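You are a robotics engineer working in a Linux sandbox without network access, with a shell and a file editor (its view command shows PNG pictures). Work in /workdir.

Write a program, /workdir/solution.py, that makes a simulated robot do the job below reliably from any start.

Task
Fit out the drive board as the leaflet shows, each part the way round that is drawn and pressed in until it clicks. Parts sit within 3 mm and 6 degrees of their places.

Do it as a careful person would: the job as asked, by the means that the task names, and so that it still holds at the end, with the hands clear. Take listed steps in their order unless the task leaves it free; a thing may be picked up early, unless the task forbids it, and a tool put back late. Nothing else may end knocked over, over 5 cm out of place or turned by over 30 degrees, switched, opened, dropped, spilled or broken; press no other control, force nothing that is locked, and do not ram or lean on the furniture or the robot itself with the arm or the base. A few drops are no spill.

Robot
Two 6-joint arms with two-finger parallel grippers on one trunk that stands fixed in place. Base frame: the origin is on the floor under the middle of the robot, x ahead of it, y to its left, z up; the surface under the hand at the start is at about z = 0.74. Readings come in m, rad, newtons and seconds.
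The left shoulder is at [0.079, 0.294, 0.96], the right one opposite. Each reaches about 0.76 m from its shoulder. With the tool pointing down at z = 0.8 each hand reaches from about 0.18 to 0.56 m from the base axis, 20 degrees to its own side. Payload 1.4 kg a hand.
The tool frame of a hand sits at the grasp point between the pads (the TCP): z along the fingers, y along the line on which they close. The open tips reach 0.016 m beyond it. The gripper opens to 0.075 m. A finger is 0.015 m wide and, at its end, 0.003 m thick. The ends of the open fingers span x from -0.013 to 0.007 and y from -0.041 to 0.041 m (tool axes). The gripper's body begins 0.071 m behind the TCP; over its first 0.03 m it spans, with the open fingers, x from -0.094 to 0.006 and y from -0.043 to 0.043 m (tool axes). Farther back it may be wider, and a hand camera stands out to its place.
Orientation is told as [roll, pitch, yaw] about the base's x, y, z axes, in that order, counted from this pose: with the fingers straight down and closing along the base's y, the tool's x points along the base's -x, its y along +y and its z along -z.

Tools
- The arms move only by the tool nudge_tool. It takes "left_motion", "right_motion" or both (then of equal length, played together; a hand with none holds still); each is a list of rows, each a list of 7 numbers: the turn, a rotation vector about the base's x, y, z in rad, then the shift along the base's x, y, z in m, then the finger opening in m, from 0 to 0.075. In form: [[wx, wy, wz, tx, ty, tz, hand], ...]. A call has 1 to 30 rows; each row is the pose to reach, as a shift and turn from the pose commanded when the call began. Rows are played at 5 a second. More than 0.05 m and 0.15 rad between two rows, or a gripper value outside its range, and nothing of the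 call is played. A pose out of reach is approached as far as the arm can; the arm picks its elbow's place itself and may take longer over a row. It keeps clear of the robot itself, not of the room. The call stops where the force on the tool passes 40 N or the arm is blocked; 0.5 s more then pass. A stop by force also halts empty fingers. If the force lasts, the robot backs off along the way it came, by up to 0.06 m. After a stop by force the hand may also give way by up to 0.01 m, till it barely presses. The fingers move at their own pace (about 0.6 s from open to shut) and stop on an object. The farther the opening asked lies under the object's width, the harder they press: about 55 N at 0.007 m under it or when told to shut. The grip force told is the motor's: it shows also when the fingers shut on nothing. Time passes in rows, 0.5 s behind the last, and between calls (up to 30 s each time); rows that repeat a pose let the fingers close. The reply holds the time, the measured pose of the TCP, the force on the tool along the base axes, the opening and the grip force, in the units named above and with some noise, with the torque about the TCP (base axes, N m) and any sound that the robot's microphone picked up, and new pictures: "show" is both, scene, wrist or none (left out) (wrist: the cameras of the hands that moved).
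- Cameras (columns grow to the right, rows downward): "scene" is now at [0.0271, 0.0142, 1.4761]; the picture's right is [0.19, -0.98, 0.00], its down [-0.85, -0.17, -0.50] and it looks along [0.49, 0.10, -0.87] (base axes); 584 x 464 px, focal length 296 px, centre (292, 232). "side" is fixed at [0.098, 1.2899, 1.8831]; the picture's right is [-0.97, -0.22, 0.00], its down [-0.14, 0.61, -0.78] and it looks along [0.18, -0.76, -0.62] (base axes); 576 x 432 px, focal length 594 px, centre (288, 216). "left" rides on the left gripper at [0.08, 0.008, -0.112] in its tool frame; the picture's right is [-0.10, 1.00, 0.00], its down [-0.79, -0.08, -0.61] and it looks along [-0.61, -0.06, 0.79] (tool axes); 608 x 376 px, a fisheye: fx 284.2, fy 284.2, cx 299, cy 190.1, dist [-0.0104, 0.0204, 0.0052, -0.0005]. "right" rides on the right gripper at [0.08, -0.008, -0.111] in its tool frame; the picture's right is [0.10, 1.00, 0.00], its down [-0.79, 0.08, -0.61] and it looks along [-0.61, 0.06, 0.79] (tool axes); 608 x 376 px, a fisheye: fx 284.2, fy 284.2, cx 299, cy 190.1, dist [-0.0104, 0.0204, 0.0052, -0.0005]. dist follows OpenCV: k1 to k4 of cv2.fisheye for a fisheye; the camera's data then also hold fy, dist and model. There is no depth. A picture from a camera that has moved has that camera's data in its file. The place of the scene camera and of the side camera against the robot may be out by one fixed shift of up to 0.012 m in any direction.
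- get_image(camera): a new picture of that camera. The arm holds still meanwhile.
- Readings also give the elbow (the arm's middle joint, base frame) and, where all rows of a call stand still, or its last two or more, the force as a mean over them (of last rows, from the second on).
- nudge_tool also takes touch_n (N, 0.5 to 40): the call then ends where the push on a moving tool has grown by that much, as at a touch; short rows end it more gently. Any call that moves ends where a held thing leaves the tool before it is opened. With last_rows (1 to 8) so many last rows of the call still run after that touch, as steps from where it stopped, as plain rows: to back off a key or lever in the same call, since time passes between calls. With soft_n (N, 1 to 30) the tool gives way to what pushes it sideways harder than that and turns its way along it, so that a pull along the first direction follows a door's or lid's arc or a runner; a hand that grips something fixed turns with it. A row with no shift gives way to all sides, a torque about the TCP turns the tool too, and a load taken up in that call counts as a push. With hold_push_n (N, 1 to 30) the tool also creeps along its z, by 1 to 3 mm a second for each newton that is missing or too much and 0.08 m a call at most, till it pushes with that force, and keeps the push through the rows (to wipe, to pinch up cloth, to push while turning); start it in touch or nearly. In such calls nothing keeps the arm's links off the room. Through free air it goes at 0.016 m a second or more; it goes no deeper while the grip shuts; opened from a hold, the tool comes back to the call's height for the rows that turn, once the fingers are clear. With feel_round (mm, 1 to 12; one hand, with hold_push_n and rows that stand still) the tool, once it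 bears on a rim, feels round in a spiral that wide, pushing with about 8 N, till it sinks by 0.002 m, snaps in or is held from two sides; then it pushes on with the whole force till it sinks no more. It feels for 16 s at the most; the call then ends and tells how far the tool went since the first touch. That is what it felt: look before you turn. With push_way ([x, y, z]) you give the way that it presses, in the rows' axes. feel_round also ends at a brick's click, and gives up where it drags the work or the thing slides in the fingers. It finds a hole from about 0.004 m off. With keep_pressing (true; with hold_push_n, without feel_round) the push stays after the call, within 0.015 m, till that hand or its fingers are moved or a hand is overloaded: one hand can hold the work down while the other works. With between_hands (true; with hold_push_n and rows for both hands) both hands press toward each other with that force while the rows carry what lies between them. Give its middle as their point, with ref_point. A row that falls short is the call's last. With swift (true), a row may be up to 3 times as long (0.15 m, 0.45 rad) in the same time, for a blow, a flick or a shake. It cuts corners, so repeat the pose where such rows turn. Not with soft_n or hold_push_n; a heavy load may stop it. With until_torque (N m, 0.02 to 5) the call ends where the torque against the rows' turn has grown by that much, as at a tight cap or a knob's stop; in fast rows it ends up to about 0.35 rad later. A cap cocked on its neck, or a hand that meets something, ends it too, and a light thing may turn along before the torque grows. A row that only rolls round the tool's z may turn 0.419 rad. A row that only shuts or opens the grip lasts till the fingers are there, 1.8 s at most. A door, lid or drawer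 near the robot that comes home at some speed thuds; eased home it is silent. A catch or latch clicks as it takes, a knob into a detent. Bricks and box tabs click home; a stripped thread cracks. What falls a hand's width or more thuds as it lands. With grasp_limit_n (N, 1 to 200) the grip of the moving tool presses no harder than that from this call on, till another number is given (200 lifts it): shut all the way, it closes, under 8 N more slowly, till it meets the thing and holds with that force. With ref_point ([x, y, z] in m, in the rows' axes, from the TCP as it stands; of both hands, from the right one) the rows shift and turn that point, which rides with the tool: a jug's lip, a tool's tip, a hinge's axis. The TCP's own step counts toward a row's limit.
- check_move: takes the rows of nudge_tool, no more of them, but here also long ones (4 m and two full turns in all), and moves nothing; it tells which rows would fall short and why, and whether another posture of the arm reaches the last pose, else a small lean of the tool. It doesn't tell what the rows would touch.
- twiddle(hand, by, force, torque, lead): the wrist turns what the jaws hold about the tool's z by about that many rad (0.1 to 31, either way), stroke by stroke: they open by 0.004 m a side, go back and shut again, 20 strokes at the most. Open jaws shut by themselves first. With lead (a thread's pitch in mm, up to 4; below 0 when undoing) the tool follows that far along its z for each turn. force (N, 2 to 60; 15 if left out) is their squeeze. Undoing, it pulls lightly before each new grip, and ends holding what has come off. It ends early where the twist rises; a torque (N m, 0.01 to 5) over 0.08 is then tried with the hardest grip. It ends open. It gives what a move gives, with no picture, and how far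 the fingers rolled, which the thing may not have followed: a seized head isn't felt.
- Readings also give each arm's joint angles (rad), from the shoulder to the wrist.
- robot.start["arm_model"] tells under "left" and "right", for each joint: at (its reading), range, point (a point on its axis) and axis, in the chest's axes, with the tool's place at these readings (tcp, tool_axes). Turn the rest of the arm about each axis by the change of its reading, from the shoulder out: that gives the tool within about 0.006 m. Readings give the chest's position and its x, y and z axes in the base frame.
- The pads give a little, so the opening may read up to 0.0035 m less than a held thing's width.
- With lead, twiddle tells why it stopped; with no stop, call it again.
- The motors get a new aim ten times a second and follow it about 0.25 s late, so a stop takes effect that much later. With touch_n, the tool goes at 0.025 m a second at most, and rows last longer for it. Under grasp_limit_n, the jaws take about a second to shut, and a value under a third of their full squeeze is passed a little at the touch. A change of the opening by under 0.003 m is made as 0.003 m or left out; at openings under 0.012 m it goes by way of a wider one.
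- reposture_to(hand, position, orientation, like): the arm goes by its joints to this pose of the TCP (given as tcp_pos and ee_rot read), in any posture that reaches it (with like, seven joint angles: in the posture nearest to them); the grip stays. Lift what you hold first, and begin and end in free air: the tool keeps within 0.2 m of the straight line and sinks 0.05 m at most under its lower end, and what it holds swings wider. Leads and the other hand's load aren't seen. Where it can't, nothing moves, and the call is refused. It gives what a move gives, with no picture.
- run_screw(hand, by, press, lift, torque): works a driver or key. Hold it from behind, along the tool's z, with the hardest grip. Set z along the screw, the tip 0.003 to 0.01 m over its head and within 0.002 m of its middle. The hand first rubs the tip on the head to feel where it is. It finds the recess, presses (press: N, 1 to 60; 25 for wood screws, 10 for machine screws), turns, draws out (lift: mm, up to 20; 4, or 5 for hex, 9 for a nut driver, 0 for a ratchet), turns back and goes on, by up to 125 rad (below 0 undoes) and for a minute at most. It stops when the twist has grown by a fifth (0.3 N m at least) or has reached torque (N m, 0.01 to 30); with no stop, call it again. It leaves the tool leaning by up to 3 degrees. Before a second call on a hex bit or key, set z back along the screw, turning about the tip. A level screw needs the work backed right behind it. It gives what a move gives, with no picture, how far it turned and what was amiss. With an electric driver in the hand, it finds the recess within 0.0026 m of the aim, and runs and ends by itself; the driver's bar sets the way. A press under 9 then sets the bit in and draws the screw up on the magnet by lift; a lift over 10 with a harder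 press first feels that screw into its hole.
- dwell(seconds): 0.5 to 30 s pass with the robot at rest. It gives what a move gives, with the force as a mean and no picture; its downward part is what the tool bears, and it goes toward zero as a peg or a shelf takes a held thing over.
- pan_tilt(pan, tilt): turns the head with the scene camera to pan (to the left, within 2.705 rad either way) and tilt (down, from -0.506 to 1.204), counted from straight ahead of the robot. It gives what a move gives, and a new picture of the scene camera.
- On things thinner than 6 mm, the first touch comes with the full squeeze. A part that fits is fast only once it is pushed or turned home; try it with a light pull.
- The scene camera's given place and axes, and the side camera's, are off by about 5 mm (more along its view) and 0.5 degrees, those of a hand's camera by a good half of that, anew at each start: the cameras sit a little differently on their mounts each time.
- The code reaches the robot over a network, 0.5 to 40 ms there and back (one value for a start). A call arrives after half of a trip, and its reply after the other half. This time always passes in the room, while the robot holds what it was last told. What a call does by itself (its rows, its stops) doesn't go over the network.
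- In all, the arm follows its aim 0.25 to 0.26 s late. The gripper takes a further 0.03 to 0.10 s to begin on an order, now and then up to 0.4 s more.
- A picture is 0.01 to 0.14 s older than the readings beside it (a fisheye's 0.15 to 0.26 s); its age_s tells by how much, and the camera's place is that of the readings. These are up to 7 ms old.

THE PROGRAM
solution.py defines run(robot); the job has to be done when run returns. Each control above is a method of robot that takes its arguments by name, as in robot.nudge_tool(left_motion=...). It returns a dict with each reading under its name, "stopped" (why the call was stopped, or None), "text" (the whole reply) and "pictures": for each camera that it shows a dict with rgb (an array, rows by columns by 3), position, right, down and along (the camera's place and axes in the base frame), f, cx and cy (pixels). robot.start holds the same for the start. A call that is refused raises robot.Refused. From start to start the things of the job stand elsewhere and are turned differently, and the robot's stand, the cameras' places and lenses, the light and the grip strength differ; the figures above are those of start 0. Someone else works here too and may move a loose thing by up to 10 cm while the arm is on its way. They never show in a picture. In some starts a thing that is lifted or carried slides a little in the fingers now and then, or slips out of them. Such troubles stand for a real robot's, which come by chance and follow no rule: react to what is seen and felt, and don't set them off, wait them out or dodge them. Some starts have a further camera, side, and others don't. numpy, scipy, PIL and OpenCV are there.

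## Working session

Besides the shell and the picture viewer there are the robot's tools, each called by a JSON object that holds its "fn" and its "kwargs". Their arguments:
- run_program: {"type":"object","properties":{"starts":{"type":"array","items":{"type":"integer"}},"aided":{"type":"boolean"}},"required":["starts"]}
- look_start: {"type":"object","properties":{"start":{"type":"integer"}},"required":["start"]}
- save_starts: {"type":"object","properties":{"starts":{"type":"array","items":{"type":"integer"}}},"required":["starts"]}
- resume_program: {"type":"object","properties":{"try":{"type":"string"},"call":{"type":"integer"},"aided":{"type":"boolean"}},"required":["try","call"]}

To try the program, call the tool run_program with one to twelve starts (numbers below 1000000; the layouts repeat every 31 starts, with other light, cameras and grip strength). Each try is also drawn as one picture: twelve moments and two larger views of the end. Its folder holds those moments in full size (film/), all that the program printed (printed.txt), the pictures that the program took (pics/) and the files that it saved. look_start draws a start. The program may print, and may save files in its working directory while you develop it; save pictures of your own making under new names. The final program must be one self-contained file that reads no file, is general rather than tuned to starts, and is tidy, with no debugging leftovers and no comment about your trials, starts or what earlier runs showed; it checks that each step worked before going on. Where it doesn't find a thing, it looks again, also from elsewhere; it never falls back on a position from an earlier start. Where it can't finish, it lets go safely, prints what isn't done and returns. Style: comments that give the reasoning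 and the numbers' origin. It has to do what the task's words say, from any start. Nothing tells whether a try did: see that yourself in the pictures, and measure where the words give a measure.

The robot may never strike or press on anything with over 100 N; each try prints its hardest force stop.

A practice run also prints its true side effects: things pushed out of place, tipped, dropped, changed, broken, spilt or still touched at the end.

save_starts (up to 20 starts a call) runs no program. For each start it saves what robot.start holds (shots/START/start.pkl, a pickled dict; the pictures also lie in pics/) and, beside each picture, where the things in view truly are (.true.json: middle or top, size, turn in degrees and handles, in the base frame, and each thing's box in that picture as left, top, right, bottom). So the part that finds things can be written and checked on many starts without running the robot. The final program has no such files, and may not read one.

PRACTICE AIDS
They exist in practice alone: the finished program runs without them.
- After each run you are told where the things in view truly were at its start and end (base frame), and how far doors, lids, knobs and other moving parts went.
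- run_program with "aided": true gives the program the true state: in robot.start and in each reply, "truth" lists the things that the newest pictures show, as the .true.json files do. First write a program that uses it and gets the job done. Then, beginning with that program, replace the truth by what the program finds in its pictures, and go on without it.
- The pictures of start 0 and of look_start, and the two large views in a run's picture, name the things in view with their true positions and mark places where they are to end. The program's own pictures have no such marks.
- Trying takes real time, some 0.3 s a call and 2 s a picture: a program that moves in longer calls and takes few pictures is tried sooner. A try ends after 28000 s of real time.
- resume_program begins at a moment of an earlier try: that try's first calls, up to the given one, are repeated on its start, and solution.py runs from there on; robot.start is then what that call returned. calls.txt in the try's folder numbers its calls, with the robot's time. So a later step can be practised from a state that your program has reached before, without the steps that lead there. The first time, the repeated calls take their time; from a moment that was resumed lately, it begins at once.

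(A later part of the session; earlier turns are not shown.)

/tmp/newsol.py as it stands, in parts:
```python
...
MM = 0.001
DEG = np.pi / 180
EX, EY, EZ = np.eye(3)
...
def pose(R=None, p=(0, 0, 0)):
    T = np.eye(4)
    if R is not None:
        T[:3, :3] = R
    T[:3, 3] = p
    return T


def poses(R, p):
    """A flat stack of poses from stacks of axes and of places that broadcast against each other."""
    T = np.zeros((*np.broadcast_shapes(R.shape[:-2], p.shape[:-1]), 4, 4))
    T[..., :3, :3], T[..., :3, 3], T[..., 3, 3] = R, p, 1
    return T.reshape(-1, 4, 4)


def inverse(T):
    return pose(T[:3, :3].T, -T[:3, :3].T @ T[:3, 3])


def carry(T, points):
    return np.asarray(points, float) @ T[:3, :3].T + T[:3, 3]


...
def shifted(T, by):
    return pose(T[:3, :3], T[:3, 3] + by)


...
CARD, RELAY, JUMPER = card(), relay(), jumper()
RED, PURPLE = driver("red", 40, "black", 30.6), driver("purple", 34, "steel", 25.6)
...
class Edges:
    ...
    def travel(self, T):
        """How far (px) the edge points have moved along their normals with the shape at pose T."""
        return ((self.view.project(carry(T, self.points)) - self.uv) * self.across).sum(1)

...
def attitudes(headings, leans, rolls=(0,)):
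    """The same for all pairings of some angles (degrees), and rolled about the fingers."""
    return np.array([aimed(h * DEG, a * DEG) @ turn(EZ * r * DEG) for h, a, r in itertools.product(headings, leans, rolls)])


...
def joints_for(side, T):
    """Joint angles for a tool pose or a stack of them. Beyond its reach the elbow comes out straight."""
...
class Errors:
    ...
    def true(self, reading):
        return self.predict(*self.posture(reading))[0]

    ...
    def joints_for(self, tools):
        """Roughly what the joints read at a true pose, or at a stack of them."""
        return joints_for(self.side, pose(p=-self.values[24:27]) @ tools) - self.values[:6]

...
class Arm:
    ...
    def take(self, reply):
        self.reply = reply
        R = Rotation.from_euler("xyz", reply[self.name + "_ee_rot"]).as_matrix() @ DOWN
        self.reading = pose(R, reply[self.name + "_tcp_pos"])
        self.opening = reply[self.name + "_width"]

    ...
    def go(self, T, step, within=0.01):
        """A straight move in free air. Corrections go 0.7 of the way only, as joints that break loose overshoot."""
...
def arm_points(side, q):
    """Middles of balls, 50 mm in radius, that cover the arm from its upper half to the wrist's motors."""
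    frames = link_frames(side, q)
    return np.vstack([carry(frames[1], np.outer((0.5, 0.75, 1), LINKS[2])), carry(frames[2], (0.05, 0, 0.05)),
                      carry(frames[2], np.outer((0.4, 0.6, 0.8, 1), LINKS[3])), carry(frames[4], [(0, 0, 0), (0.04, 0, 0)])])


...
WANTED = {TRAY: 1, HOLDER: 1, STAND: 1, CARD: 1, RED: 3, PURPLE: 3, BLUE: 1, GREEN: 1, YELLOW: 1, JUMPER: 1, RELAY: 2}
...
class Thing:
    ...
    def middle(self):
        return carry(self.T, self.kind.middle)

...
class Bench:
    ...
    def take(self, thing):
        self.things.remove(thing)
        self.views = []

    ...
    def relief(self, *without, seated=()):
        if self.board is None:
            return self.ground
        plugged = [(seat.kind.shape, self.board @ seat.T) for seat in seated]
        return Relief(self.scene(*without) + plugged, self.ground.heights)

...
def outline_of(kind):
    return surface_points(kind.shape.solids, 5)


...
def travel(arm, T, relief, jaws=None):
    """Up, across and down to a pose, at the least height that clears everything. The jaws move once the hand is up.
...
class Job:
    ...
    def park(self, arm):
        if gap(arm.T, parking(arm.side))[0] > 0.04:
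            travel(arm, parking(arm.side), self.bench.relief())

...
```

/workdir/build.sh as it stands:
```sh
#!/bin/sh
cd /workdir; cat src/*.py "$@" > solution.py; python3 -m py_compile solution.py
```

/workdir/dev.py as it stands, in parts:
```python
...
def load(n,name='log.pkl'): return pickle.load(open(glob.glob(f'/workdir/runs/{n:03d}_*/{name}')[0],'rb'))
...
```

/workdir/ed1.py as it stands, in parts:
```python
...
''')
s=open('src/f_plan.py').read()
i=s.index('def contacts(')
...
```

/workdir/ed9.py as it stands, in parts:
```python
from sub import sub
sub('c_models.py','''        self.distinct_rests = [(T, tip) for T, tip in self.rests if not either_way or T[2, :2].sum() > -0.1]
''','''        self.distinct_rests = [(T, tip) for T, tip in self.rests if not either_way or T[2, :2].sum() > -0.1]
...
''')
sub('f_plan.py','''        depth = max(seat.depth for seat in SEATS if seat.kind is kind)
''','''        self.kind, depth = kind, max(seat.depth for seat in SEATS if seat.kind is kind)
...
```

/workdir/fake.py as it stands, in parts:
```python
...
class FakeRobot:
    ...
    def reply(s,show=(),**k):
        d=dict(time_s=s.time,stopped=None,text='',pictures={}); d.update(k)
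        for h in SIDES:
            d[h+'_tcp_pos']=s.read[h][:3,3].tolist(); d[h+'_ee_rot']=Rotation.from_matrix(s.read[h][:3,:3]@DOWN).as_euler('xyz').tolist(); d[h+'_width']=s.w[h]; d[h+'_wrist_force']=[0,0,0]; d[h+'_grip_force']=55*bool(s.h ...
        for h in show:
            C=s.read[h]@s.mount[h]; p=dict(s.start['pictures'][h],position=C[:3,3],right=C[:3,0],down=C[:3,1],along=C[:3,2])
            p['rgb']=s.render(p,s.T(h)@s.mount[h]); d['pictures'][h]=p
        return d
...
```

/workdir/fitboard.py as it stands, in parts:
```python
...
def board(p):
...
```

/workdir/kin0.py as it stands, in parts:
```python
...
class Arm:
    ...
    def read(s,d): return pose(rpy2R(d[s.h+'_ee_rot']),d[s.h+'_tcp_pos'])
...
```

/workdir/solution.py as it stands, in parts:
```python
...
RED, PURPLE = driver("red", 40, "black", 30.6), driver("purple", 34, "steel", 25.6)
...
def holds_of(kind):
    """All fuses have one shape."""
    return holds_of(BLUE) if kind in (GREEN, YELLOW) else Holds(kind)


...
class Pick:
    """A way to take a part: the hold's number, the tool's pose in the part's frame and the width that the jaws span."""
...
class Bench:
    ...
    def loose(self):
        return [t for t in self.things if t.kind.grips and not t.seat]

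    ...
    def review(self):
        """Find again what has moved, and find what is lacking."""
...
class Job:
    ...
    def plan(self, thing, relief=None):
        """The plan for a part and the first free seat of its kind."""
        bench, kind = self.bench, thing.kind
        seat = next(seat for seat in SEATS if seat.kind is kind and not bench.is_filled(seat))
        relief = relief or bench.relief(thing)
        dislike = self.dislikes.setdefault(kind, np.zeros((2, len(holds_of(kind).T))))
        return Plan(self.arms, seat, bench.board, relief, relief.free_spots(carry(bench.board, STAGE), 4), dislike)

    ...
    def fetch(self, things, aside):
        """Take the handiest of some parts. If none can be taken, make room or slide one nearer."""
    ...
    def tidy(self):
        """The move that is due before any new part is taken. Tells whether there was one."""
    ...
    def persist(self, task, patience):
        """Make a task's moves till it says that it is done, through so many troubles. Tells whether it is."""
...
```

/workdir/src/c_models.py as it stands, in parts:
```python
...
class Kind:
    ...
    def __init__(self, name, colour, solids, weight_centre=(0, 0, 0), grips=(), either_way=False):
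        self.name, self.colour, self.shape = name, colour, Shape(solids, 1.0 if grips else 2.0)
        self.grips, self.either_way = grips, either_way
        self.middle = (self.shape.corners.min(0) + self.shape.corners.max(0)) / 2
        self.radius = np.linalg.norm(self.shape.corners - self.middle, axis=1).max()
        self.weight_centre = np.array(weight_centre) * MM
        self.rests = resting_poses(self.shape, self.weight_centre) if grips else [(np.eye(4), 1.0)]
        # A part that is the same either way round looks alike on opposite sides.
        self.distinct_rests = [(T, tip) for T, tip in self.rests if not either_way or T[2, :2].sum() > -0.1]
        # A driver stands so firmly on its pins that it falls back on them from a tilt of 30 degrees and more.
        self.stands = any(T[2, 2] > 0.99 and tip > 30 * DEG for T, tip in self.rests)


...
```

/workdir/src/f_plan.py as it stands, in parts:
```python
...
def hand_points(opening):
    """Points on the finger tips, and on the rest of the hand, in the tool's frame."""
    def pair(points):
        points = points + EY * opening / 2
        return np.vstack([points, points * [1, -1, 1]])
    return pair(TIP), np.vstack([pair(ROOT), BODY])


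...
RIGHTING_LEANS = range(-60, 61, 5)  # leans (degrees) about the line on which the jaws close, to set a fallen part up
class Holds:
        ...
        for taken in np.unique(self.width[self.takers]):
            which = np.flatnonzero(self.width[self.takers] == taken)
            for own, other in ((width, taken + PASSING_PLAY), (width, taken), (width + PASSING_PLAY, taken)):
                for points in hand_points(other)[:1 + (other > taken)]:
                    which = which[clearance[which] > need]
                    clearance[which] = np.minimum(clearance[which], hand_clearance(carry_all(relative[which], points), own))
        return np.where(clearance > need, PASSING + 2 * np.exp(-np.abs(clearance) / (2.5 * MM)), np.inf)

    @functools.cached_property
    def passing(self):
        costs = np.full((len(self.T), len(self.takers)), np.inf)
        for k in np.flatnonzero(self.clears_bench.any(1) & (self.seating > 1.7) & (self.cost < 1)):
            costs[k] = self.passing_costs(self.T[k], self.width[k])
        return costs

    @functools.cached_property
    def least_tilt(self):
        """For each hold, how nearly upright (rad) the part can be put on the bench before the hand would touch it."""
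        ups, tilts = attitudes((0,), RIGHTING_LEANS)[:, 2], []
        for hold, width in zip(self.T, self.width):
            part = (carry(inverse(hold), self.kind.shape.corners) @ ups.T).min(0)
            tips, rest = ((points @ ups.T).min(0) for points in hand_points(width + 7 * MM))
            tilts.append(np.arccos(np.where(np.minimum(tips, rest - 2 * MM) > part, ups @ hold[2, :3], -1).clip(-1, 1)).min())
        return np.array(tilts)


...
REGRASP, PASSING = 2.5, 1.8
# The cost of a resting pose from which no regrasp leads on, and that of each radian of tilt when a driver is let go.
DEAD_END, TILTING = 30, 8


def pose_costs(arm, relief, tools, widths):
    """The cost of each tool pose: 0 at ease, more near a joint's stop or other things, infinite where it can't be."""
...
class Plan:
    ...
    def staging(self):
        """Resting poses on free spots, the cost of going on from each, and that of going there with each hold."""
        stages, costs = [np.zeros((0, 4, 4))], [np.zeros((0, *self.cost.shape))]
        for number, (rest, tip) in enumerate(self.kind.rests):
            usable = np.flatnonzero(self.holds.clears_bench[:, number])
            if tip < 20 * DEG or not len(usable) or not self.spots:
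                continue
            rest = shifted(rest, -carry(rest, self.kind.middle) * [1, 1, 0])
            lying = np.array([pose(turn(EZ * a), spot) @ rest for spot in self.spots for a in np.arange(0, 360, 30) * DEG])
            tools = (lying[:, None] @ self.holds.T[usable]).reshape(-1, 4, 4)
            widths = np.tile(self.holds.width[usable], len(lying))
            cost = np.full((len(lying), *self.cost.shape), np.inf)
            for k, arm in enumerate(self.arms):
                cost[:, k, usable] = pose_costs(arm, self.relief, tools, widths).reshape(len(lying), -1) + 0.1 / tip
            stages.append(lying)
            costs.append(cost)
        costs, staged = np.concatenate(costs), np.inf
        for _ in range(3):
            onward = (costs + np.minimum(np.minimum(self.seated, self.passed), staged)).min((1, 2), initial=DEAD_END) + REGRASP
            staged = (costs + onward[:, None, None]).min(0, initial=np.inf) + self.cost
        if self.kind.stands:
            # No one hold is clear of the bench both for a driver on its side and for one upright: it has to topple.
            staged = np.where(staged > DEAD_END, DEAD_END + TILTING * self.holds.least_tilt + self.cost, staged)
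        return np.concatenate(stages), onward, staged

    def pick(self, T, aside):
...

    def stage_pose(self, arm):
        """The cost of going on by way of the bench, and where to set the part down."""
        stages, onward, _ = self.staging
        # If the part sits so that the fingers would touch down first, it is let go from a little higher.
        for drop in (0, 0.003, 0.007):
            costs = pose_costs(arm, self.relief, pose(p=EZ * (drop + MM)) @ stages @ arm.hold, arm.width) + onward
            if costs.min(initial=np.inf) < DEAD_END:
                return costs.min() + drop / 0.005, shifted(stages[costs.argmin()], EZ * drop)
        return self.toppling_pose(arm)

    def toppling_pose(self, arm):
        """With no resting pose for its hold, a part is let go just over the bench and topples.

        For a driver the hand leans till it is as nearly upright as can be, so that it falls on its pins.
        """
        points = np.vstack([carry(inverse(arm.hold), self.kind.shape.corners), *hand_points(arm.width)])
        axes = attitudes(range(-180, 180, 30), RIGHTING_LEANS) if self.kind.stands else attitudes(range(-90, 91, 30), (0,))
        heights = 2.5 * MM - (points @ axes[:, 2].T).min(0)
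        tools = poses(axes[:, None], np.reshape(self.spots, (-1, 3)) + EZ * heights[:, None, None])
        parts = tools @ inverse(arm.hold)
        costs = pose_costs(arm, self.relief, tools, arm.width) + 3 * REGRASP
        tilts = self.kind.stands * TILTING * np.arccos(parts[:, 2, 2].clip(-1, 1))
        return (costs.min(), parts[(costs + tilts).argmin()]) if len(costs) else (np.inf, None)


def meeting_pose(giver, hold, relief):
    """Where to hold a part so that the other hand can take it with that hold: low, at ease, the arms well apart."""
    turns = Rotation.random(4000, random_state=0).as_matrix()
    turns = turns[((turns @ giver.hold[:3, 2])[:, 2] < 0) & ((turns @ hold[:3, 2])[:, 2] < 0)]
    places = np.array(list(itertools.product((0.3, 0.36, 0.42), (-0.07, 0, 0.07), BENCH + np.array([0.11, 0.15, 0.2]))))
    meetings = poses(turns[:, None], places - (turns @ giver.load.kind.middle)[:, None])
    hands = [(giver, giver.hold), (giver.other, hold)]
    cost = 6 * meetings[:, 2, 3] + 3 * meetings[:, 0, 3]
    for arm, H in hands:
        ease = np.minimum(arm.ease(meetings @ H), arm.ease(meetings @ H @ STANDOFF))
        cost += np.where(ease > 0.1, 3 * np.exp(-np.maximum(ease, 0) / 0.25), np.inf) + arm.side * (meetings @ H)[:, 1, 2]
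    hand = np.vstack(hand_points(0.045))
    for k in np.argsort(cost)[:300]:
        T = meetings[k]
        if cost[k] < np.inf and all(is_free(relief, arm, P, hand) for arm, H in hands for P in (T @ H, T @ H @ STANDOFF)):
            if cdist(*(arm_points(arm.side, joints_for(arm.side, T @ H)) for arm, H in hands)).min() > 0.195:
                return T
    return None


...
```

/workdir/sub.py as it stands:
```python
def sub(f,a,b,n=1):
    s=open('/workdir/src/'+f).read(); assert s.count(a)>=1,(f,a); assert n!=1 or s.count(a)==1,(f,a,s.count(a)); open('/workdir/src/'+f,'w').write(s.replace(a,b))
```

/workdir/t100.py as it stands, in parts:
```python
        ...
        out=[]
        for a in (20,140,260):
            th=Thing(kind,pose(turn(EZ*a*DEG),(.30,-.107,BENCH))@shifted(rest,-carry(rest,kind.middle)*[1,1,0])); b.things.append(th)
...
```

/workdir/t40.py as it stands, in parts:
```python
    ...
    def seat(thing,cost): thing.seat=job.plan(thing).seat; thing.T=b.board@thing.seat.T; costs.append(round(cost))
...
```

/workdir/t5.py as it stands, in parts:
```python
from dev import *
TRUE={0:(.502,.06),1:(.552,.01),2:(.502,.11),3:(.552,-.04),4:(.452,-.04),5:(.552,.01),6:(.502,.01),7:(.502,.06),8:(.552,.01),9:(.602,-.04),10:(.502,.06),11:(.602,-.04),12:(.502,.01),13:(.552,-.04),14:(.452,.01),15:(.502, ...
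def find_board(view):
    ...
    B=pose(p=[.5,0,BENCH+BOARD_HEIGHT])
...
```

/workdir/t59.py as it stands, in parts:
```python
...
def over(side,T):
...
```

View /workdir/runs/029_start227/pics/045_left.png

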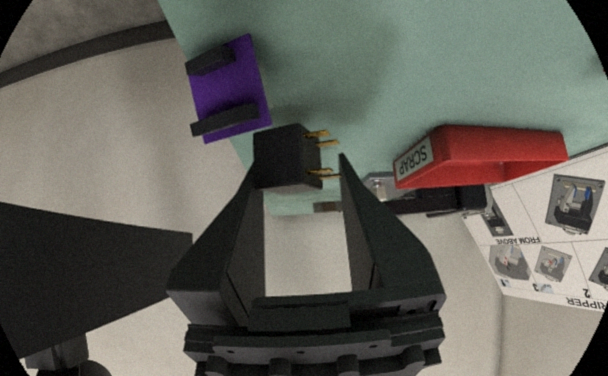

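```bash
cd /workdir; cat > ed10.py <<'E'
from sub import sub
sub('f_plan.py','''# The cost of a resting pose from which no regrasp leads on, and that of each radian of tilt when a driver is let go.
DEAD_END, TILTING = 30, 8
''','''DEAD_END = 30  # the cost of a resting pose from which no regrasp leads on
# A driver that is let go tilted falls on its pins; it would take 34 degrees or more to tip it over. The cost is per rad.
MOST_TILT, TILTING = 30 * DEG, 6
''')
sub('f_plan.py','''        costs, staged = np.concatenate(costs), np.inf
        for _ in range(3):
            onward = (costs + np.minimum(np.minimum(self.seated, self.passed), staged)).min((1, 2), initial=DEAD_END) + REGRASP
            staged = (costs + onward[:, None, None]).min(0, initial=np.inf) + self.cost
        if self.kind.stands:
            # No one hold is clear of the bench both for a driver on its side and for one upright: it has to topple.
            staged = np.where(staged > DEAD_END, DEAD_END + TILTING * self.holds.least_tilt + self.cost, staged)
        return np.concatenate(stages), onward, staged
''','''        costs, staged = np.concatenate(costs), self.righted
        for _ in range(3):
            onward = (costs + np.minimum(np.minimum(self.seated, self.passed), staged)).min((1, 2), initial=DEAD_END) + REGRASP
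            staged = np.minimum((costs + onward[:, None, None]).min(0, initial=np.inf) + self.cost, self.righted)
        return np.concatenate(stages), onward, staged
''')
sub('f_plan.py','''    @functools.cached_property
    def staging(self):
''','''    @functools.cached_property
    def righted(self):
        """No hold is clear of the bench both for a driver on its side and for one upright, so it is set up tilted."""
        if not self.kind.stands or not self.spots:
            return np.inf
        tilt, upright = self.holds.least_tilt, np.argmax([rest[2, 2] for rest, _ in self.kind.rests])
        helps = (tilt < MOST_TILT) & ~self.holds.clears_bench[:, upright]
        return np.where(helps, self.seated.min() + REGRASP + 1 + TILTING * tilt, np.inf) + self.cost

    @functools.cached_property
    def staging(self):
''')
s=open('src/f_plan.py').read()
a=s.index('    def stage_pose(self, arm):'); b=s.index('def meeting_pose')
s=s[:a]+'''    def stage_pose(self, arm):
        """The cost of going on by way of the bench, and where to set the part down."""
        stages, onward, _ = self.staging
        # If the part sits so that the fingers would touch down first, it is let go from a little higher.
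        for drop in (0, 0.003, 0.007):
            costs = pose_costs(arm, self.relief, pose(p=EZ * (drop + MM)) @ stages @ arm.hold, arm.width) + onward
            if costs.min(initial=np.inf) < DEAD_END:
                stage = shifted(stages[costs.argmin()], EZ * drop)
                if self.kind.stands and stage[2, 2] < 0.99:
                    cost, T = self.toppling_pose(arm)
                    if cost < np.inf and T[2, 2] > np.cos(1.2 * MOST_TILT):
                        return cost, T
                return costs.min() + drop / 0.005, stage
        return self.toppling_pose(arm)

    def toppling_pose(self, arm):
        """The cost of letting a part go just over the bench in a pose that it won't keep, and that pose.

        For a driver the hand leans till it is as nearly upright as can be. Otherwise the hand is upright.
        """
        points = np.vstack([carry(inverse(arm.hold), self.kind.shape.corners), *hand_points(arm.width)])
        axes = attitudes(range(-180, 180, 30), RIGHTING_LEANS) if self.kind.stands else attitudes(range(-90, 91, 30), (0,))
        heights = 2.5 * MM - (points @ axes[:, 2].T).min(0)
        tools = poses(axes[:, None], np.reshape(self.spots, (-1, 3)) + EZ * heights[:, None, None])
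        parts = tools @ inverse(arm.hold)
        costs = pose_costs(arm, self.relief, tools, arm.width) + 3 * REGRASP
        tilts = self.kind.stands * 2 * TILTING * np.arccos(parts[:, 2, 2].clip(-1, 1))
        return (costs.min(), parts[(costs + tilts).argmin()]) if len(costs) else (np.inf, None)


'''+s[b:]
open('src/f_plan.py','w').write(s)
sub('c_models.py','''        # A driver stands so firmly on its pins that it falls back on them from a tilt of 30 degrees and more.
''','''        # Only a driver stands firmly on its pins.
''')
E
python3 ed10.py; cat src/*.py > /tmp/newsol.py; sed -i 's/for a in (20,140,260)/for a in (20,200)/' t100.py; time python3 t100.py; cat src/h_travel.py | sed -n 1,100p
```

```text
045_left [0.2894, -0.0924, 0.813] [0.0174, -0.9769, -0.2129] [-0.0302, -0.2135, 0.9765]
054_left [0.2887, -0.0877, 0.8295] [0.01, -0.9707, -0.24] [-0.0297, -0.2402, 0.9703]
purple driver True 4.018568277359009
0  [7 L4>55 tilt17 h2] | [4 L14>54 tilt0 h0]
1  [12 L5>5 tilt115 h0] [7 L49>45 tilt21 h3] | [11 L7>7 tilt115 h0] [7 L49>45 tilt21 h3]
2  [7 L48>45 tilt15 h3] | [7 L48>45 tilt15 h3]
4  [35 L6>72 tilt108 h7] [7 L48>45 tilt15 h3] | [35 L6>72 tilt108 h7] [7 L54 seat]
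5  [7 L48>45 tilt15 h3] | [6 L54 seat]
6  [11 L7>7 tilt115 h0] [7 L49>45 tilt21 h3] | [11 L5>5 tilt115 h0] [7 L49>45 tilt21 h3]
7  [3 L20 seat] | [7 L4>55 tilt17 h2]
red driver True 3.808150291442871
0  [11 L9>9 tilt117 h0] [7 L51>45 tilt21 h3] | [10 L39>50 tilt28 h2]
1  [6 L50>40 tilt14 h3] | [4 L50 seat]
3  [4 L0>0 tilt180 h0] [4 L0>0 tilt180 h0] [4 L0>0 tilt180 h0] [4 L0>0 tilt180 h0] | [34 L0>50 tilt130 h2] [7 L39>60 tilt18 h2]
4  [6 L50>40 tilt14 h3] | [6 L50>40 tilt14 h3]
5  [10 L15>15 tilt117 h0] [7 L51>45 tilt21 h3] | [11 L9>9 tilt117 h0] [7 L51>45 tilt21 h3]
[False, False, False, False]
# ---------------------------------------------------------------- getting about


def drawn_in(arm, T, most, bend=0.3):
    """The pose drawn toward the shoulder as far as the reach demands, or None if that takes more than so much (m)."""
    inward = -outward(arm.side, T[:3, 3])[:, 0]
    return next((P for way in np.linspace(0, most, 16) if arm.ease(P := shifted(T, way * inward), bend) > 0), None)


def raised(arm, T, height):
    """A pose over T to swing from. The wrist's friction shifts the command by millimetres, so reach is left to spare."""
    if T[2, 3] >= height and arm.ease(T, SWINGING_BEND) > 0:
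        return T
    return drawn_in(arm, shifted(T, EZ * max(height - T[2, 3], 0)), 0.15, SWINGING_BEND)


def lift(arm, height):
    """Slowly straight up. Where the reach ends, the way curves toward the shoulder as the tips come clear."""
    way = []
    for rise in np.linspace(0, height, 5)[1:]:
        above, most = shifted(arm.T, rise * EZ), rise ** 2 / 0.07
        within = drawn_in(arm, above, most, 1.5 * LEAST_BEND)
        way.append(shifted(above, -most * outward(arm.side, above[:3, 3])[:, 0]) if within is None else within)
    arm.follow([arm.reading_for(T) for T in way])


def swing_between(arm, A, B, bulge):
    """Readings from A to B in steps that a row may take. All joints turn evenly, with a bulge added on the way."""
    a, b = joints_for(arm.side, A), joints_for(arm.side, B)
    share = np.linspace(0, 1, 80)[:, None]
    joints = a + share * (b - a) + np.sin(np.pi * share) * bulge
    ease = arm.errors.slack(joints, 0.3)
    if ease.min() < min(ease[0], ease[-1], 0.1) - 0.01:
        return None
    way, last = [], A
    for T, ahead in itertools.pairwise(link_frames(arm.side, q)[6] for q in joints[1:]):
        distance, angle = gap(last, ahead)
        if distance > 0.04 or angle > 0.13:
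            way.append(last := T)
    return way + [B]


def is_free(relief, arm, T, hand):
    balls = arm_points(arm.side, joints_for(arm.side, T))
    return relief.room(carry(T, hand), 14) > 0.012 and relief.room(balls[balls[:, 0] > 0.2], 45) > 0.045


def apartness(arm, T, hand, other):
    """How much farther (m) than it should the arm at a pose stays from the other arm at a pose of its own."""
    balls = [arm_points(a.side, joints_for(a.side, P)) for a, P in ((arm, T), (arm.other, other))]
    return min(cdist(*balls).min() - 0.12, cdist(carry(T, hand), balls[1]).min() - 0.065,
               cdist(carry(other, BODY), balls[0]).min() - 0.065,
               hand_clearance(carry(inverse(other) @ T, hand), arm.other.opening) - 0.015)


def step_aside(arm, relief):
    """The step of 0.04 m that takes an arm farthest from the other one."""
    hand = np.vstack(hand_points(arm.opening))
    steps = [shifted(arm.T, 0.04 * unit(np.array(way))) for way in itertools.product((-1, 0, 1), repeat=3) if any(way)]
    steps = [T for T in steps if arm.ease(T) > 0 and is_free(relief, arm, T, hand)]
    if steps:
        arm.back_off(max(steps, key=lambda T: apartness(arm, T, hand, arm.other.T))[:3, 3] - arm.T[:3, 3])


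def travel(arm, T, relief, jaws=None):
    """Up, across and down to a pose, at the least height that clears everything. The jaws move once the hand is up.

    If the direct ways are barred, as by the other arm, ever wider detours are tried.
    """
    hand = [*hand_points(arm.opening), *hand_points(arm.opening if jaws is None else jaws)]
    if arm.load:
        hand.append(carry(inverse(arm.hold), surface_points(arm.load.kind.shape.solids, 10)))
    hand, here, other, ends = np.vstack(hand), arm.T, arm.other.T, []
    # Where the hands are close at the start or at the goal, it is enough that they come no closer.
    least = min(0, *(apartness(arm, P, hand, other) - 0.003 for P in (here, T)))

    def is_clear(P):
        return is_free(relief, arm, P, hand) and apartness(arm, P, hand, other) > least

    for height in BENCH + np.array([0.05, 0.08, 0.11, 0.14, 0.18, 0.23, 0.3]):
        A, B = raised(arm, here, height), raised(arm, T, height)
        if A is not None and B is not None and is_clear(A) and is_clear(B):
            if all(apartness(arm, P, hand, other) > least - 0.005 for P in between(here, A) + between(B, T)):
                ends.append((A, B))
    bulges = np.random.default_rng(0).normal(size=(120, 6)) * np.linspace(0.15, 0.6, 120)[:, None]
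    for (A, B), bulge in [(pair, 0) for pair in ends] + list(zip(itertools.cycle(ends), bulges)):
        start, end = arm.reading if A is here else arm.reading_for(A), arm.errors.reading_for(B)
        across = swing_between(arm, start, end, bulge)
        if across and all(map(is_clear, map(arm.errors.true, across[-2::-1]))):
            arm.local = np.zeros(6)
            up = [] if A is here else between(arm.reading, start)
            down = [] if B is T else between(end, arm.reading_for(T), 0.03)
            if jaws is not None:
                arm.follow(up)
                up = []
            if arm.ease(T, SWINGING_BEND) < 0:
                arm.follow(up + across, jaws)
                up = across = []
            arm.follow(up + across + down, jaws)
            return
real	0m30.943s
user	0m30.356s
sys	0m0.568s
```

```bash
cd /workdir; cat > t101.py <<'E'
import dev, time, glob
from fake import FakeRobot
exec(compile(open('/tmp/newsol.py').read(),'newsol','exec'))
import json
np.set_printoptions(precision=3,suppress=True)
rb=FakeRobot(10); job=Job(rb); b=job.bench; b.board=pose(p=(.502,.06,.768)); arm=job.arms[0]
def cam(n):
    d=json.load(open(f'runs/029_start227/pics/{n}.json')); return pose(np.array([d['right'],d['down'],d['along']]).T,d['position'])
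fs=[f.split('/')[-1][:-5] for f in sorted(glob.glob('runs/029_start227/pics/0[2-5]*.json'))]
for n in fs: T=cam(n)@inverse(arm.mount); print(n,T[:3,3],T[:3,2])
kinds={k.name:k for k in WANTED}
b.things=[Thing(kinds[t.kind.name],t.T) for t in rb.things]
relay=next(t for t in b.things if t.kind is RELAY and t.middle[0]>.6); drv=min(b.things,key=lambda t:np.linalg.norm(t.middle[:2]-(.309,-.164))); print(drv.kind.name,drv.middle)
job.park(job.arms[1]); job.park(arm)
prev=[n for n in fs if n.endswith('left') and n<'045'][-1]; A=shifted(cam(prev)@inverse(arm.mount),EZ*.024); B=cam('045_left')@inverse(arm.mount)
b.take(relay); travel(arm,arm.errors.true(A),b.relief(),.036)
arm.load=relay; arm.hold=inverse(shifted(relay.T,EZ*.036))@arm.T; arm.width=.036
rec=[]; arm.follow=lambda way,*a,**k: rec.extend(way)
last=arm.reading; travel(arm,arm.errors.true(B),b.relief())
P=carry(drv.T,outline_of(PURPLE)); hand=np.vstack(hand_points(.036)); load=carry(inverse(arm.hold),outline_of(RELAY))
for T in rec:
    W=arm.errors.true(T); balls=arm_points(arm.side,joints_for(arm.side,T))
    print(W[:3,3],'hand %.0f load %.0f arm %.0f'%(cdist(carry(W,hand),P).min()*1e3,cdist(carry(W,load),P).min()*1e3,cdist(balls,P).min()*1e3-50), np.round(joints_for(arm.side,T),2))
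E
time python3 t101.py 2>&1 | grep -v FAKE; sed -n 25,48p runs/029_start227/calls.txt | tr '\n' ';'
```

```text
022_right [ 0.471 -0.173  0.892] [-0.083  0.327 -0.941]
025_right [0.32  0.024 0.905] [ 0.001  0.007 -1.   ]
027_right [ 0.469 -0.052  0.866] [ 0.133  0.124 -0.983]
034_left [0.628 0.052 0.795] [ 0.626  0.07  -0.777]
036_left [0.634 0.053 0.767] [ 0.625  0.053 -0.779]
045_left [ 0.292 -0.225  0.779] [ 0.032 -0.641 -0.767]
054_left [ 0.29  -0.22   0.792] [ 0.026 -0.62  -0.784]
059_right [ 0.598 -0.15   0.821] [ 0.647 -0.105 -0.755]
purple driver [ 0.309 -0.164  0.753]
[0.622 0.058 0.82 ] hand 257 load 356 arm 332 [-0.47  1.16  0.75  0.64  0.34  0.41]
[0.606 0.028 0.819] hand 238 load 323 arm 311 [-0.52  1.14  0.79  0.62  0.29  0.35]
[ 0.587 -0.001  0.818] hand 219 load 290 arm 291 [-0.56  1.12  0.83  0.59  0.24  0.3 ]
[ 0.567 -0.029  0.818] hand 200 load 258 arm 272 [-0.61  1.1   0.86  0.57  0.2   0.25]
[ 0.546 -0.056  0.817] hand 182 load 225 arm 253 [-0.66  1.08  0.9   0.54  0.15  0.2 ]
[ 0.523 -0.081  0.817] hand 165 load 194 arm 236 [-0.71  1.06  0.94  0.52  0.11  0.15]
[ 0.498 -0.104  0.817] hand 150 load 163 arm 220 [-0.76  1.04  0.98  0.5   0.06  0.09]
[ 0.472 -0.126  0.817] hand 134 load 133 arm 205 [-0.8   1.02  1.02  0.47  0.02  0.04]
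[ 0.445 -0.147  0.817] hand 111 load 106 arm 192 [-0.85  1.    1.06  0.45 -0.03 -0.01]
[ 0.417 -0.165  0.817] hand 86 load 80 arm 182 [-0.9   0.98  1.1   0.43 -0.08 -0.06]
[ 0.388 -0.182  0.818] hand 66 load 62 arm 173 [-0.95  0.96  1.14  0.4  -0.12 -0.12]
[ 0.358 -0.197  0.818] hand 57 load 52 arm 168 [-1.    0.94  1.18  0.38 -0.17 -0.17]
[ 0.327 -0.21   0.819] hand 55 load 49 arm 165 [-1.04  0.92  1.22  0.35 -0.21 -0.22]
[ 0.296 -0.221  0.82 ] hand 59 load 55 arm 165 [-1.09  0.9   1.26  0.33 -0.26 -0.27]
[ 0.291 -0.223  0.82 ] hand 61 load 57 arm 165 [-1.1   0.89  1.27  0.33 -0.27 -0.28]
[ 0.291 -0.223  0.797] hand 47 load 39 arm 142 [-1.1   0.93  1.3   0.26 -0.27 -0.28]
[ 0.291 -0.223  0.775] hand 33 load 29 arm 120 [-1.1   0.97  1.31  0.21 -0.27 -0.28]
25 82.0 s nudge_tool;26 83.3 s nudge_tool;27 84.0 s nudge_tool;28 85.1 s nudge_tool;29 85.9 s nudge_tool;30 86.6 s nudge_tool;31 87.9 s nudge_tool;32 89.2 s nudge_tool;33 96.3 s nudge_tool;34 97.0 s nudge_tool;35 98.3 s nudge_tool;36 99.0 s nudge_tool;37 99.7 s nudge_tool;38 100.5 s nudge_tool;39 101.3 s nudge_tool;40 102.4 s nudge_tool;41 103.7 s nudge_tool;42 104.5 s nudge_tool;43 120.1 s nudge_tool;44 121.8 s nudge_tool;45 125.7 s nudge_tool;46 126.4 s nudge_tool;47 127.5 s nudge_tool;48 128.2 s nudge_tool;
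real	0m2.184s
user	0m2.092s
sys	0m0.088s
```

```bash
cd /workdir; ./build.sh; diff /tmp/sol_v9.py solution.py; python3 -m pyflakes solution.py 2>&1 | head; awk 'length>130' solution.py | head
```

```text
266a267,268
>         # Only a driver stands firmly on its pins.
>         self.stands = any(T[2, 2] > 0.99 and tip > 30 * DEG for T, tip in self.rests)
1074a1077,1079
> RIGHTING_LEANS = range(-60, 61, 5)  # leans (degrees) about the line on which the jaws close, to set a fallen part up
> 
> 
1083c1088
<         depth = max(seat.depth for seat in SEATS if seat.kind is kind)
---
>         self.kind, depth = kind, max(seat.depth for seat in SEATS if seat.kind is kind)
1149a1155,1164
>     @functools.cached_property
>     def least_tilt(self):
>         """For each hold, how nearly upright (rad) the part can be put on the bench before the hand would touch it."""
>         ups, tilts = attitudes((0,), RIGHTING_LEANS)[:, 2], []
>         for hold, width in zip(self.T, self.width):
>             part = (carry(inverse(hold), self.kind.shape.corners) @ ups.T).min(0)
>             tips, rest = ((points @ ups.T).min(0) for points in hand_points(width + 7 * MM))
>             tilts.append(np.arccos(np.where(np.minimum(tips, rest - 2 * MM) > part, ups @ hold[2, :3], -1).clip(-1, 1)).min())
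>         return np.array(tilts)
> 
1163a1179,1181
> DEAD_END = 30  # the cost of a resting pose from which no regrasp leads on
> # A driver that is let go tilted falls on its pins; it would take 34 degrees or more to tip it over. The cost is per rad.
> MOST_TILT, TILTING = 30 * DEG, 6
1214a1233,1241
>     def righted(self):
>         """No hold is clear of the bench both for a driver on its side and for one upright, so it is set up tilted."""
>         if not self.kind.stands or not self.spots:
>             return np.inf
>         tilt, upright = self.holds.least_tilt, np.argmax([rest[2, 2] for rest, _ in self.kind.rests])
>         helps = (tilt < MOST_TILT) & ~self.holds.clears_bench[:, upright]
>         return np.where(helps, self.seated.min() + REGRASP + 1 + TILTING * tilt, np.inf) + self.cost
> 
>     @functools.cached_property
1231c1258
<         costs, staged = np.concatenate(costs), np.inf
---
>         costs, staged = np.concatenate(costs), self.righted
1233,1234c1260,1261
<             onward = (costs + np.minimum(np.minimum(self.seated, self.passed), staged)).min((1, 2), initial=30) + REGRASP
<             staged = (costs + onward[:, None, None]).min(0, initial=np.inf) + self.cost
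---
>             onward = (costs + np.minimum(np.minimum(self.seated, self.passed), staged)).min((1, 2), initial=DEAD_END) + REGRASP
>             staged = np.minimum((costs + onward[:, None, None]).min(0, initial=np.inf) + self.cost, self.righted)
1280,1282c1307,1320
<             if costs.min(initial=np.inf) < 30:
<                 return costs.min() + drop / 0.005, shifted(stages[costs.argmin()], EZ * drop)
<         # With no resting pose for this hold, it is let go just over the bench from an upright hand and topples.
---
>             if costs.min(initial=np.inf) < DEAD_END:
>                 stage = shifted(stages[costs.argmin()], EZ * drop)
>                 if self.kind.stands and stage[2, 2] < 0.99:
>                     cost, T = self.toppling_pose(arm)
>                     if cost < np.inf and T[2, 2] > np.cos(1.2 * MOST_TILT):
>                         return cost, T
>                 return costs.min() + drop / 0.005, stage
>         return self.toppling_pose(arm)
> 
>     def toppling_pose(self, arm):
>         """The cost of letting a part go just over the bench in a pose that it won't keep, and that pose.
> 
>         For a driver the hand leans till it is as nearly upright as can be. Otherwise the hand is upright.
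>         """
1284,1285c1322,1325
<         axes = attitudes(range(-90, 91, 30), (0,))
<         tools = poses(axes[:, None], np.reshape(self.spots, (-1, 3)) + EZ * (points[:, 2].max() + 2.5 * MM))
---
>         axes = attitudes(range(-180, 180, 30), RIGHTING_LEANS) if self.kind.stands else attitudes(range(-90, 91, 30), (0,))
>         heights = 2.5 * MM - (points @ axes[:, 2].T).min(0)
>         tools = poses(axes[:, None], np.reshape(self.spots, (-1, 3)) + EZ * heights[:, None, None])
>         parts = tools @ inverse(arm.hold)
1287c1327,1328
<         return (costs.min(), tools[costs.argmin()] @ inverse(arm.hold)) if len(costs) else (np.inf, None)
---
>         tilts = self.kind.stands * 2 * TILTING * np.arccos(parts[:, 2, 2].clip(-1, 1))
>         return (costs.min(), parts[(costs + tilts).argmin()]) if len(costs) else (np.inf, None)
python3.13: No module named pyflakes
```

{"fn": "run_program", "kwargs": {"starts": [227]}}

```text
start 227: the program ran to its end; ended at 1051 s after 648 calls; force stops 0; side effects: none; picture: runs/030_start227/film.png
truly, at the start (base frame, m): processor card middle [0.613, -0.155, 0.776], turned -98.0 degrees; motor driver middle [0.314, 0.025, 0.755], turned 48.0 degrees; motor driver middle [0.448, -0.149, 0.755], turned -93.0 degrees; motor driver middle [0.278, -0.052, 0.755], turned -111.0 degrees; motor driver middle [0.549, -0.136, 0.753], turned 124.0 degrees; motor driver middle [0.345, -0.098, 0.753], turned 31.0 degrees; motor driver middle [0.309, -0.164, 0.753], turned 32.0 degrees; blade fuse middle [0.327, 0.28, 0.745], turned -131.0 degrees; blade fuse middle [0.293, 0.184, 0.745], turned 164.0 degrees; blade fuse middle [0.63, 0.298, 0.745], turned 125.0 degrees; plug-in relay middle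 [0.359, 0.099, 0.754], turned -23.0 degrees; plug-in relay middle [0.632, 0.047, 0.754], turned 119.0 degrees; loop jumper middle [0.508, 0.208, 0.747], turned -26.0 degrees; scrap tray middle [0.455, -0.31, 0.754], turned -90.0 degrees; fuse holder middle [0.495, 0.265, 0.75], turned -90.0 degrees; card stand middle [0.616, -0.156, 0.748], turned -98.0 degrees
truly, at the end (base frame, m): processor card middle [0.574, 0.06, 0.798], turned -90.0 degrees; motor driver middle [0.52, 0.08, 0.783], turned -90.0 degrees; motor driver middle [0.52, 0.16, 0.783], turned -90.0 degrees; motor driver middle [0.52, 0.12, 0.783], turned -90.0 degrees; motor driver middle [0.52, -0.04, 0.781], turned -90.0 degrees; motor driver middle [0.52, 0.04, 0.781], turned -91.0 degrees; motor driver middle [0.52, 0.0, 0.781], turned -90.0 degrees; blade fuse middle [0.447, 0.164, 0.787], turned -90.0 degrees; blade fuse middle [0.447, 0.136, 0.787], turned 90.0 degrees; blade fuse middle [0.447, 0.108, 0.787], turned -90.0 degrees; plug-in relay middle [0.447, 0.058, 0.788], turned -90.0 degrees; plug-in relay middle [0.447, 0.01, 0.788], turned -90.0 degrees; loop jumper middle [0.447, -0.04, 0.786], turned -90.0 degrees; shipping label middle [0.423, 0.55, 0.815], turned -90.0 degrees; gripper finger middle [0.439, -0.511, 0.778], turned -90.0 degrees; label feeder middle [0.456, 0.55, 0.777], turned -90.0 degrees
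Trying again: the yellow fuse has slid in the right hand
Trying again: the relay isn't where it was
All parts are in and have clicked.
```

```bash
cd /workdir; cp solution.py /tmp/sol_v10.py; cp -r src src_v10; cat > /tmp/tail.py <<'E'


def run(robot):
    global TILTING
    job = Job(robot)
    for task in [job.find_board] + [functools.partial(job.survey, arm) for arm in job.arms]:
        job.persist(task, 3)
    job.bench.review()
    a = int(round(job.bench.board[1, 3] / 0.05)) % 2
    now = lambda: round(job.arms[0].reply["time_s"])
    old = Job.set_down
    def set_down(s, arm, T):
        print(now(), "set down, tilt", round(np.arccos(min(T[2, 2], 1)) / DEG), "lean", round(np.arccos(min(-(T @ arm.hold)[2, 2], 1)) / DEG))
        old(s, arm, T)
    Job.set_down = set_down
    for kind, axis in ((PURPLE, a), (RED, 1 - a)):
        H = holds_of(kind)
        up = np.argmax([r[2, 2] for r, _ in kind.rests])
        ok = np.flatnonzero(H.clears_bench[:, up] & (np.abs(H.T[:, axis, 1]) > 0.9) & (H.T[:, 2, 2] > -0.76))
        best = (np.inf,)
        for t in job.bench.loose():
            if t.kind is kind:
                for arm in job.arms:
                    c = pose_costs(arm, job.bench.relief(t), t.T @ H.T[ok], H.width[ok]) + H.cost[ok]
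                    if c.min() < best[0]:
                        best = (c.min(), t, arm, ok[c.argmin()])
        if best[0] == np.inf:
            continue
        _, t, arm, n = best
        try:
            job.take(t, Pick(0, arm, n, H.T[n], H.width[n]), True)
            TILTING = -6
            T = job.plan(t).toppling_pose(arm)[1]
            TILTING = 6
            job.set_down(arm, T)
        except job.troubles as e:
            print("laying:", e)
        TILTING = 6
        def task():
            if job.tidy():
                return False
            fallen = [t for t in job.bench.loose() if t.kind.stands and t.T[2, 2] < 0.9]
            if fallen:
                print(now(), "fallen", fallen[0].kind.name, np.round(fallen[0].T[2, :3], 2), np.round(fallen[0].middle, 3))
                job.fetch(fallen, False)
            return not fallen
        print(kind.name, axis, "righted:", job.persist(task, 3), now(), [(t.seat.name) for t in job.bench.things if t.seat])
E
cat /tmp/sol_v10.py /tmp/tail.py > solution.py; python3 -c "import solution"
```

```text
(no output)
```

{"fn": "run_program", "kwargs": {"starts": [227,221,223], "aided": true}}

```text
start 227: the program ran to its end; ended at 203 s after 97 calls; force stops 0; side effects: none; picture: runs/031_start227/film.png
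truly, at the start (base frame, m): processor card middle [0.613, -0.155, 0.776], turned -98.0 degrees; motor driver middle [0.314, 0.025, 0.755], turned 48.0 degrees; motor driver middle [0.448, -0.149, 0.755], turned -93.0 degrees; motor driver middle [0.278, -0.052, 0.755], turned -111.0 degrees; motor driver middle [0.549, -0.136, 0.753], turned 124.0 degrees; motor driver middle [0.345, -0.098, 0.753], turned 31.0 degrees; motor driver middle [0.309, -0.164, 0.753], turned 32.0 degrees; blade fuse middle [0.327, 0.28, 0.745], turned -131.0 degrees; blade fuse middle [0.293, 0.184, 0.745], turned 164.0 degrees; blade fuse middle [0.63, 0.298, 0.745], turned 125.0 degrees; plug-in relay middle [0.359, 0.099, 0.754], turned -23.0 degrees; plug-in relay middle [0.632, 0.047, 0.754], turned 119.0 degrees; loop jumper middle [0.508, 0.208, 0.747], turned -26.0 degrees; scrap tray middle [0.455, -0.31, 0.754], turned -90.0 degrees; fuse holder middle [0.495, 0.265, 0.75], turned -90.0 degrees; card stand middle [0.616, -0.156, 0.748], turned -98.0 degrees
truly, at the end (base frame, m): processor card middle [0.613, -0.155, 0.776], turned -98.0 degrees; motor driver middle [0.314, 0.025, 0.755], turned 48.0 degrees; motor driver middle [0.448, -0.149, 0.755], turned -93.0 degrees; motor driver middle [0.282, 0.112, 0.755], turned -122.0 degrees; motor driver middle [0.292, -0.22, 0.754], turned 12.0 degrees; motor driver middle [0.345, -0.098, 0.753], turned 31.0 degrees; motor driver middle [0.348, -0.202, 0.753], turned 27.0 degrees; blade fuse middle [0.327, 0.28, 0.745], turned -131.0 degrees; blade fuse middle [0.293, 0.184, 0.745], turned 164.0 degrees; blade fuse middle [0.63, 0.298, 0.745], turned 125.0 degrees; plug-in relay middle [0.359, 0.099, 0.754], turned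 -23.0 degrees; plug-in relay middle [0.632, 0.047, 0.754], turned 119.0 degrees; loop jumper middle [0.508, 0.208, 0.747], turned -26.0 degrees; fuse holder middle [0.495, 0.265, 0.75], turned -90.0 degrees; gripper finger middle [0.439, -0.511, 0.778], turned -90.0 degrees; cracked finger middle [0.389, -0.627, 0.75], turned -90.0 degrees
87 set down, tilt 89 lean 35
99 fallen purple driver [ 0.93 -0.    0.36] [ 0.286 -0.227  0.757]
Trying again: the purple driver lies otherwise than it seemed
109 fallen purple driver [ 0.93 -0.    0.37] [ 0.287 -0.236  0.755]
Trying again: the right hand didn't get the purple driver as meant
purple driver 1 righted: True 136 []
163 set down, tilt 77 lean 35
176 fallen red driver [-0.    0.97 -0.24] [0.279 0.097 0.753]
191 set down, tilt 14 lean 40
red driver 0 righted: True 203 []

start 221: the program ran to its end; ended at 163 s after 76 calls; force stops 0; side effects: none; picture: runs/031_start221/film.png
truly, at the start (base frame, m): processor card middle [0.488, -0.266, 0.776], turned -81.0 degrees; motor driver middle [0.258, 0.163, 0.755], turned -57.0 degrees; motor driver middle [0.307, 0.108, 0.755], turned -87.0 degrees; motor driver middle [0.265, -0.204, 0.755], turned 51.0 degrees; motor driver middle [0.306, -0.101, 0.753], turned 63.0 degrees; motor driver middle [0.24, -0.081, 0.753], turned -17.0 degrees; motor driver middle [0.422, -0.221, 0.753], turned -58.0 degrees; blade fuse middle [0.264, 0.23, 0.745], turned 33.0 degrees; blade fuse middle [0.278, 0.024, 0.745], turned -173.0 degrees; blade fuse middle [0.589, 0.188, 0.745], turned 103.0 degrees; plug-in relay middle [0.368, -0.279, 0.754], turned 21.0 degrees; plug-in relay middle [0.565, -0.283, 0.754], turned 98.0 degrees; loop jumper middle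 [0.588, 0.074, 0.747], turned -104.0 degrees; card stand middle [0.49, -0.266, 0.748], turned -81.0 degrees; fuse holder middle [0.445, 0.165, 0.75], turned -90.0 degrees; scrap tray middle [0.405, -0.41, 0.754], turned -90.0 degrees
truly, at the end (base frame, m): processor card middle [0.488, -0.266, 0.776], turned -81.0 degrees; motor driver middle [0.258, 0.163, 0.755], turned -57.0 degrees; motor driver middle [0.299, 0.101, 0.755], turned -89.0 degrees; motor driver middle [0.265, -0.204, 0.755], turned 51.0 degrees; motor driver middle [0.306, -0.101, 0.753], turned 63.0 degrees; motor driver middle [0.243, -0.047, 0.753], turned 0.0 degrees; motor driver middle [0.422, -0.221, 0.753], turned -58.0 degrees; blade fuse middle [0.264, 0.23, 0.745], turned 33.0 degrees; blade fuse middle [0.278, 0.024, 0.745], turned -173.0 degrees; blade fuse middle [0.589, 0.188, 0.745], turned 103.0 degrees; plug-in relay middle [0.368, -0.279, 0.754], turned 21.0 degrees; plug-in relay middle [0.565, -0.283, 0.754], turned 98.0 degrees; loop jumper middle [0.588, 0.074, 0.747], turned -104.0 degrees; fuse holder middle [0.445, 0.165, 0.75], turned -90.0 degrees; shipping label middle [0.373, 0.45, 0.815], turned -90.0 degrees; label feeder middle [0.406, 0.45, 0.777], turned -90.0 degrees
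86 set down, tilt 83 lean 35
laying: the left arm fell short of its way
91 set down, tilt 0 lean 48
purple driver 1 righted: True 103 []
126 set down, tilt 89 lean 35
140 fallen red driver [ 0.   -0.97 -0.23] [ 0.264 -0.289  0.753]
149 set down, tilt 17 lean 55
red driver 0 righted: True 163 []

start 223: the program ran to its end; ended at 236 s after 115 calls; force stops 1, the hardest at 44 N; side effects: none; picture: runs/031_start223/film.png
truly, at the start (base frame, m): processor card middle [0.564, -0.207, 0.776], turned -90.0 degrees; motor driver middle [0.347, 0.109, 0.755], turned 75.0 degrees; motor driver middle [0.275, -0.108, 0.755], turned -178.0 degrees; motor driver middle [0.286, 0.059, 0.755], turned -13.0 degrees; motor driver middle [0.387, -0.179, 0.753], turned -107.0 degrees; motor driver middle [0.284, 0.142, 0.753], turned -139.0 degrees; motor driver middle [0.287, 0.237, 0.753], turned 105.0 degrees; blade fuse middle [0.362, 0.218, 0.745], turned -79.0 degrees; blade fuse middle [0.366, 0.049, 0.745], turned -95.0 degrees; blade fuse middle [0.337, -0.007, 0.745], turned -36.0 degrees; plug-in relay middle [0.337, -0.122, 0.754], turned 1.0 degrees; plug-in relay middle [0.497, -0.217, 0.754], turned -159.0 degrees; loop jumper middle [0.385, -0.065, 0.747], turned 173.0 degrees; fuse holder middle [0.495, 0.215, 0.75], turned -90.0 degrees; card stand middle [0.566, -0.207, 0.748], turned -90.0 degrees; scrap tray middle [0.455, -0.36, 0.754], turned -90.0 degrees
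truly, at the end (base frame, m): processor card middle [0.564, -0.207, 0.776], turned -90.0 degrees; motor driver middle [0.347, 0.109, 0.755], turned 75.0 degrees; motor driver middle [0.341, -0.183, 0.755], turned -151.0 degrees; motor driver middle [0.286, 0.059, 0.755], turned -13.0 degrees; motor driver middle [0.29, -0.241, 0.753], turned -100.0 degrees; motor driver middle [0.284, 0.142, 0.753], turned -139.0 degrees; motor driver middle [0.287, 0.237, 0.753], turned 105.0 degrees; blade fuse middle [0.362, 0.218, 0.745], turned -79.0 degrees; blade fuse middle [0.366, 0.049, 0.745], turned -95.0 degrees; blade fuse middle [0.337, -0.007, 0.745], turned -36.0 degrees; plug-in relay middle [0.337, -0.122, 0.754], turned 1.0 degrees; plug-in relay middle [0.497, -0.217, 0.754], turned -159.0 degrees; loop jumper middle [0.385, -0.065, 0.747], turned 173.0 degrees; scrap tray middle [0.455, -0.36, 0.754], turned -90.0 degrees; card stand middle [0.566, -0.207, 0.748], turned -90.0 degrees; gripper finger middle [0.439, -0.561, 0.778], turned -90.0 degrees
87 set down, tilt 77 lean 35
laying: the purple driver isn't where it was
107 fallen purple driver [-0.   -0.95 -0.31] [ 0.287 -0.228  0.753]
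Trying again: the right arm fell short of its way
121 fallen purple driver [-0.01 -0.95 -0.31] [ 0.284 -0.227  0.753]
137 set down, tilt 21 lean 45
purple driver 0 righted: True 152 []
170 set down, tilt 82 lean 40
laying: the red driver isn't where it was
193 fallen red driver [-0.89 -0.   -0.45] [0.338 0.279 0.755]
219 set down, tilt 29 lean 55
red driver 1 righted: True 236 []
```

```bash
cd /workdir; cp /tmp/sol_v10.py solution.py
```

```text
(no output)
```

```bash
cd /workdir; ./build.sh; cmp solution.py /tmp/sol_v10.py && echo same; tail -12 solution.py
```

```text
same
                break


def run(robot):
    job = Job(robot)
    try:
        job.work()
    except job.troubles as trouble:
        print("Giving up:", trouble)
    job.persist(job.withdraw, 4)
    undone = [f"{seat.kind.name} ({seat.name})" for seat in SEATS if not job.bench.is_filled(seat)]
    print("Not done: " + ", ".join(undone) if undone else "All parts are in and have clicked.")
```

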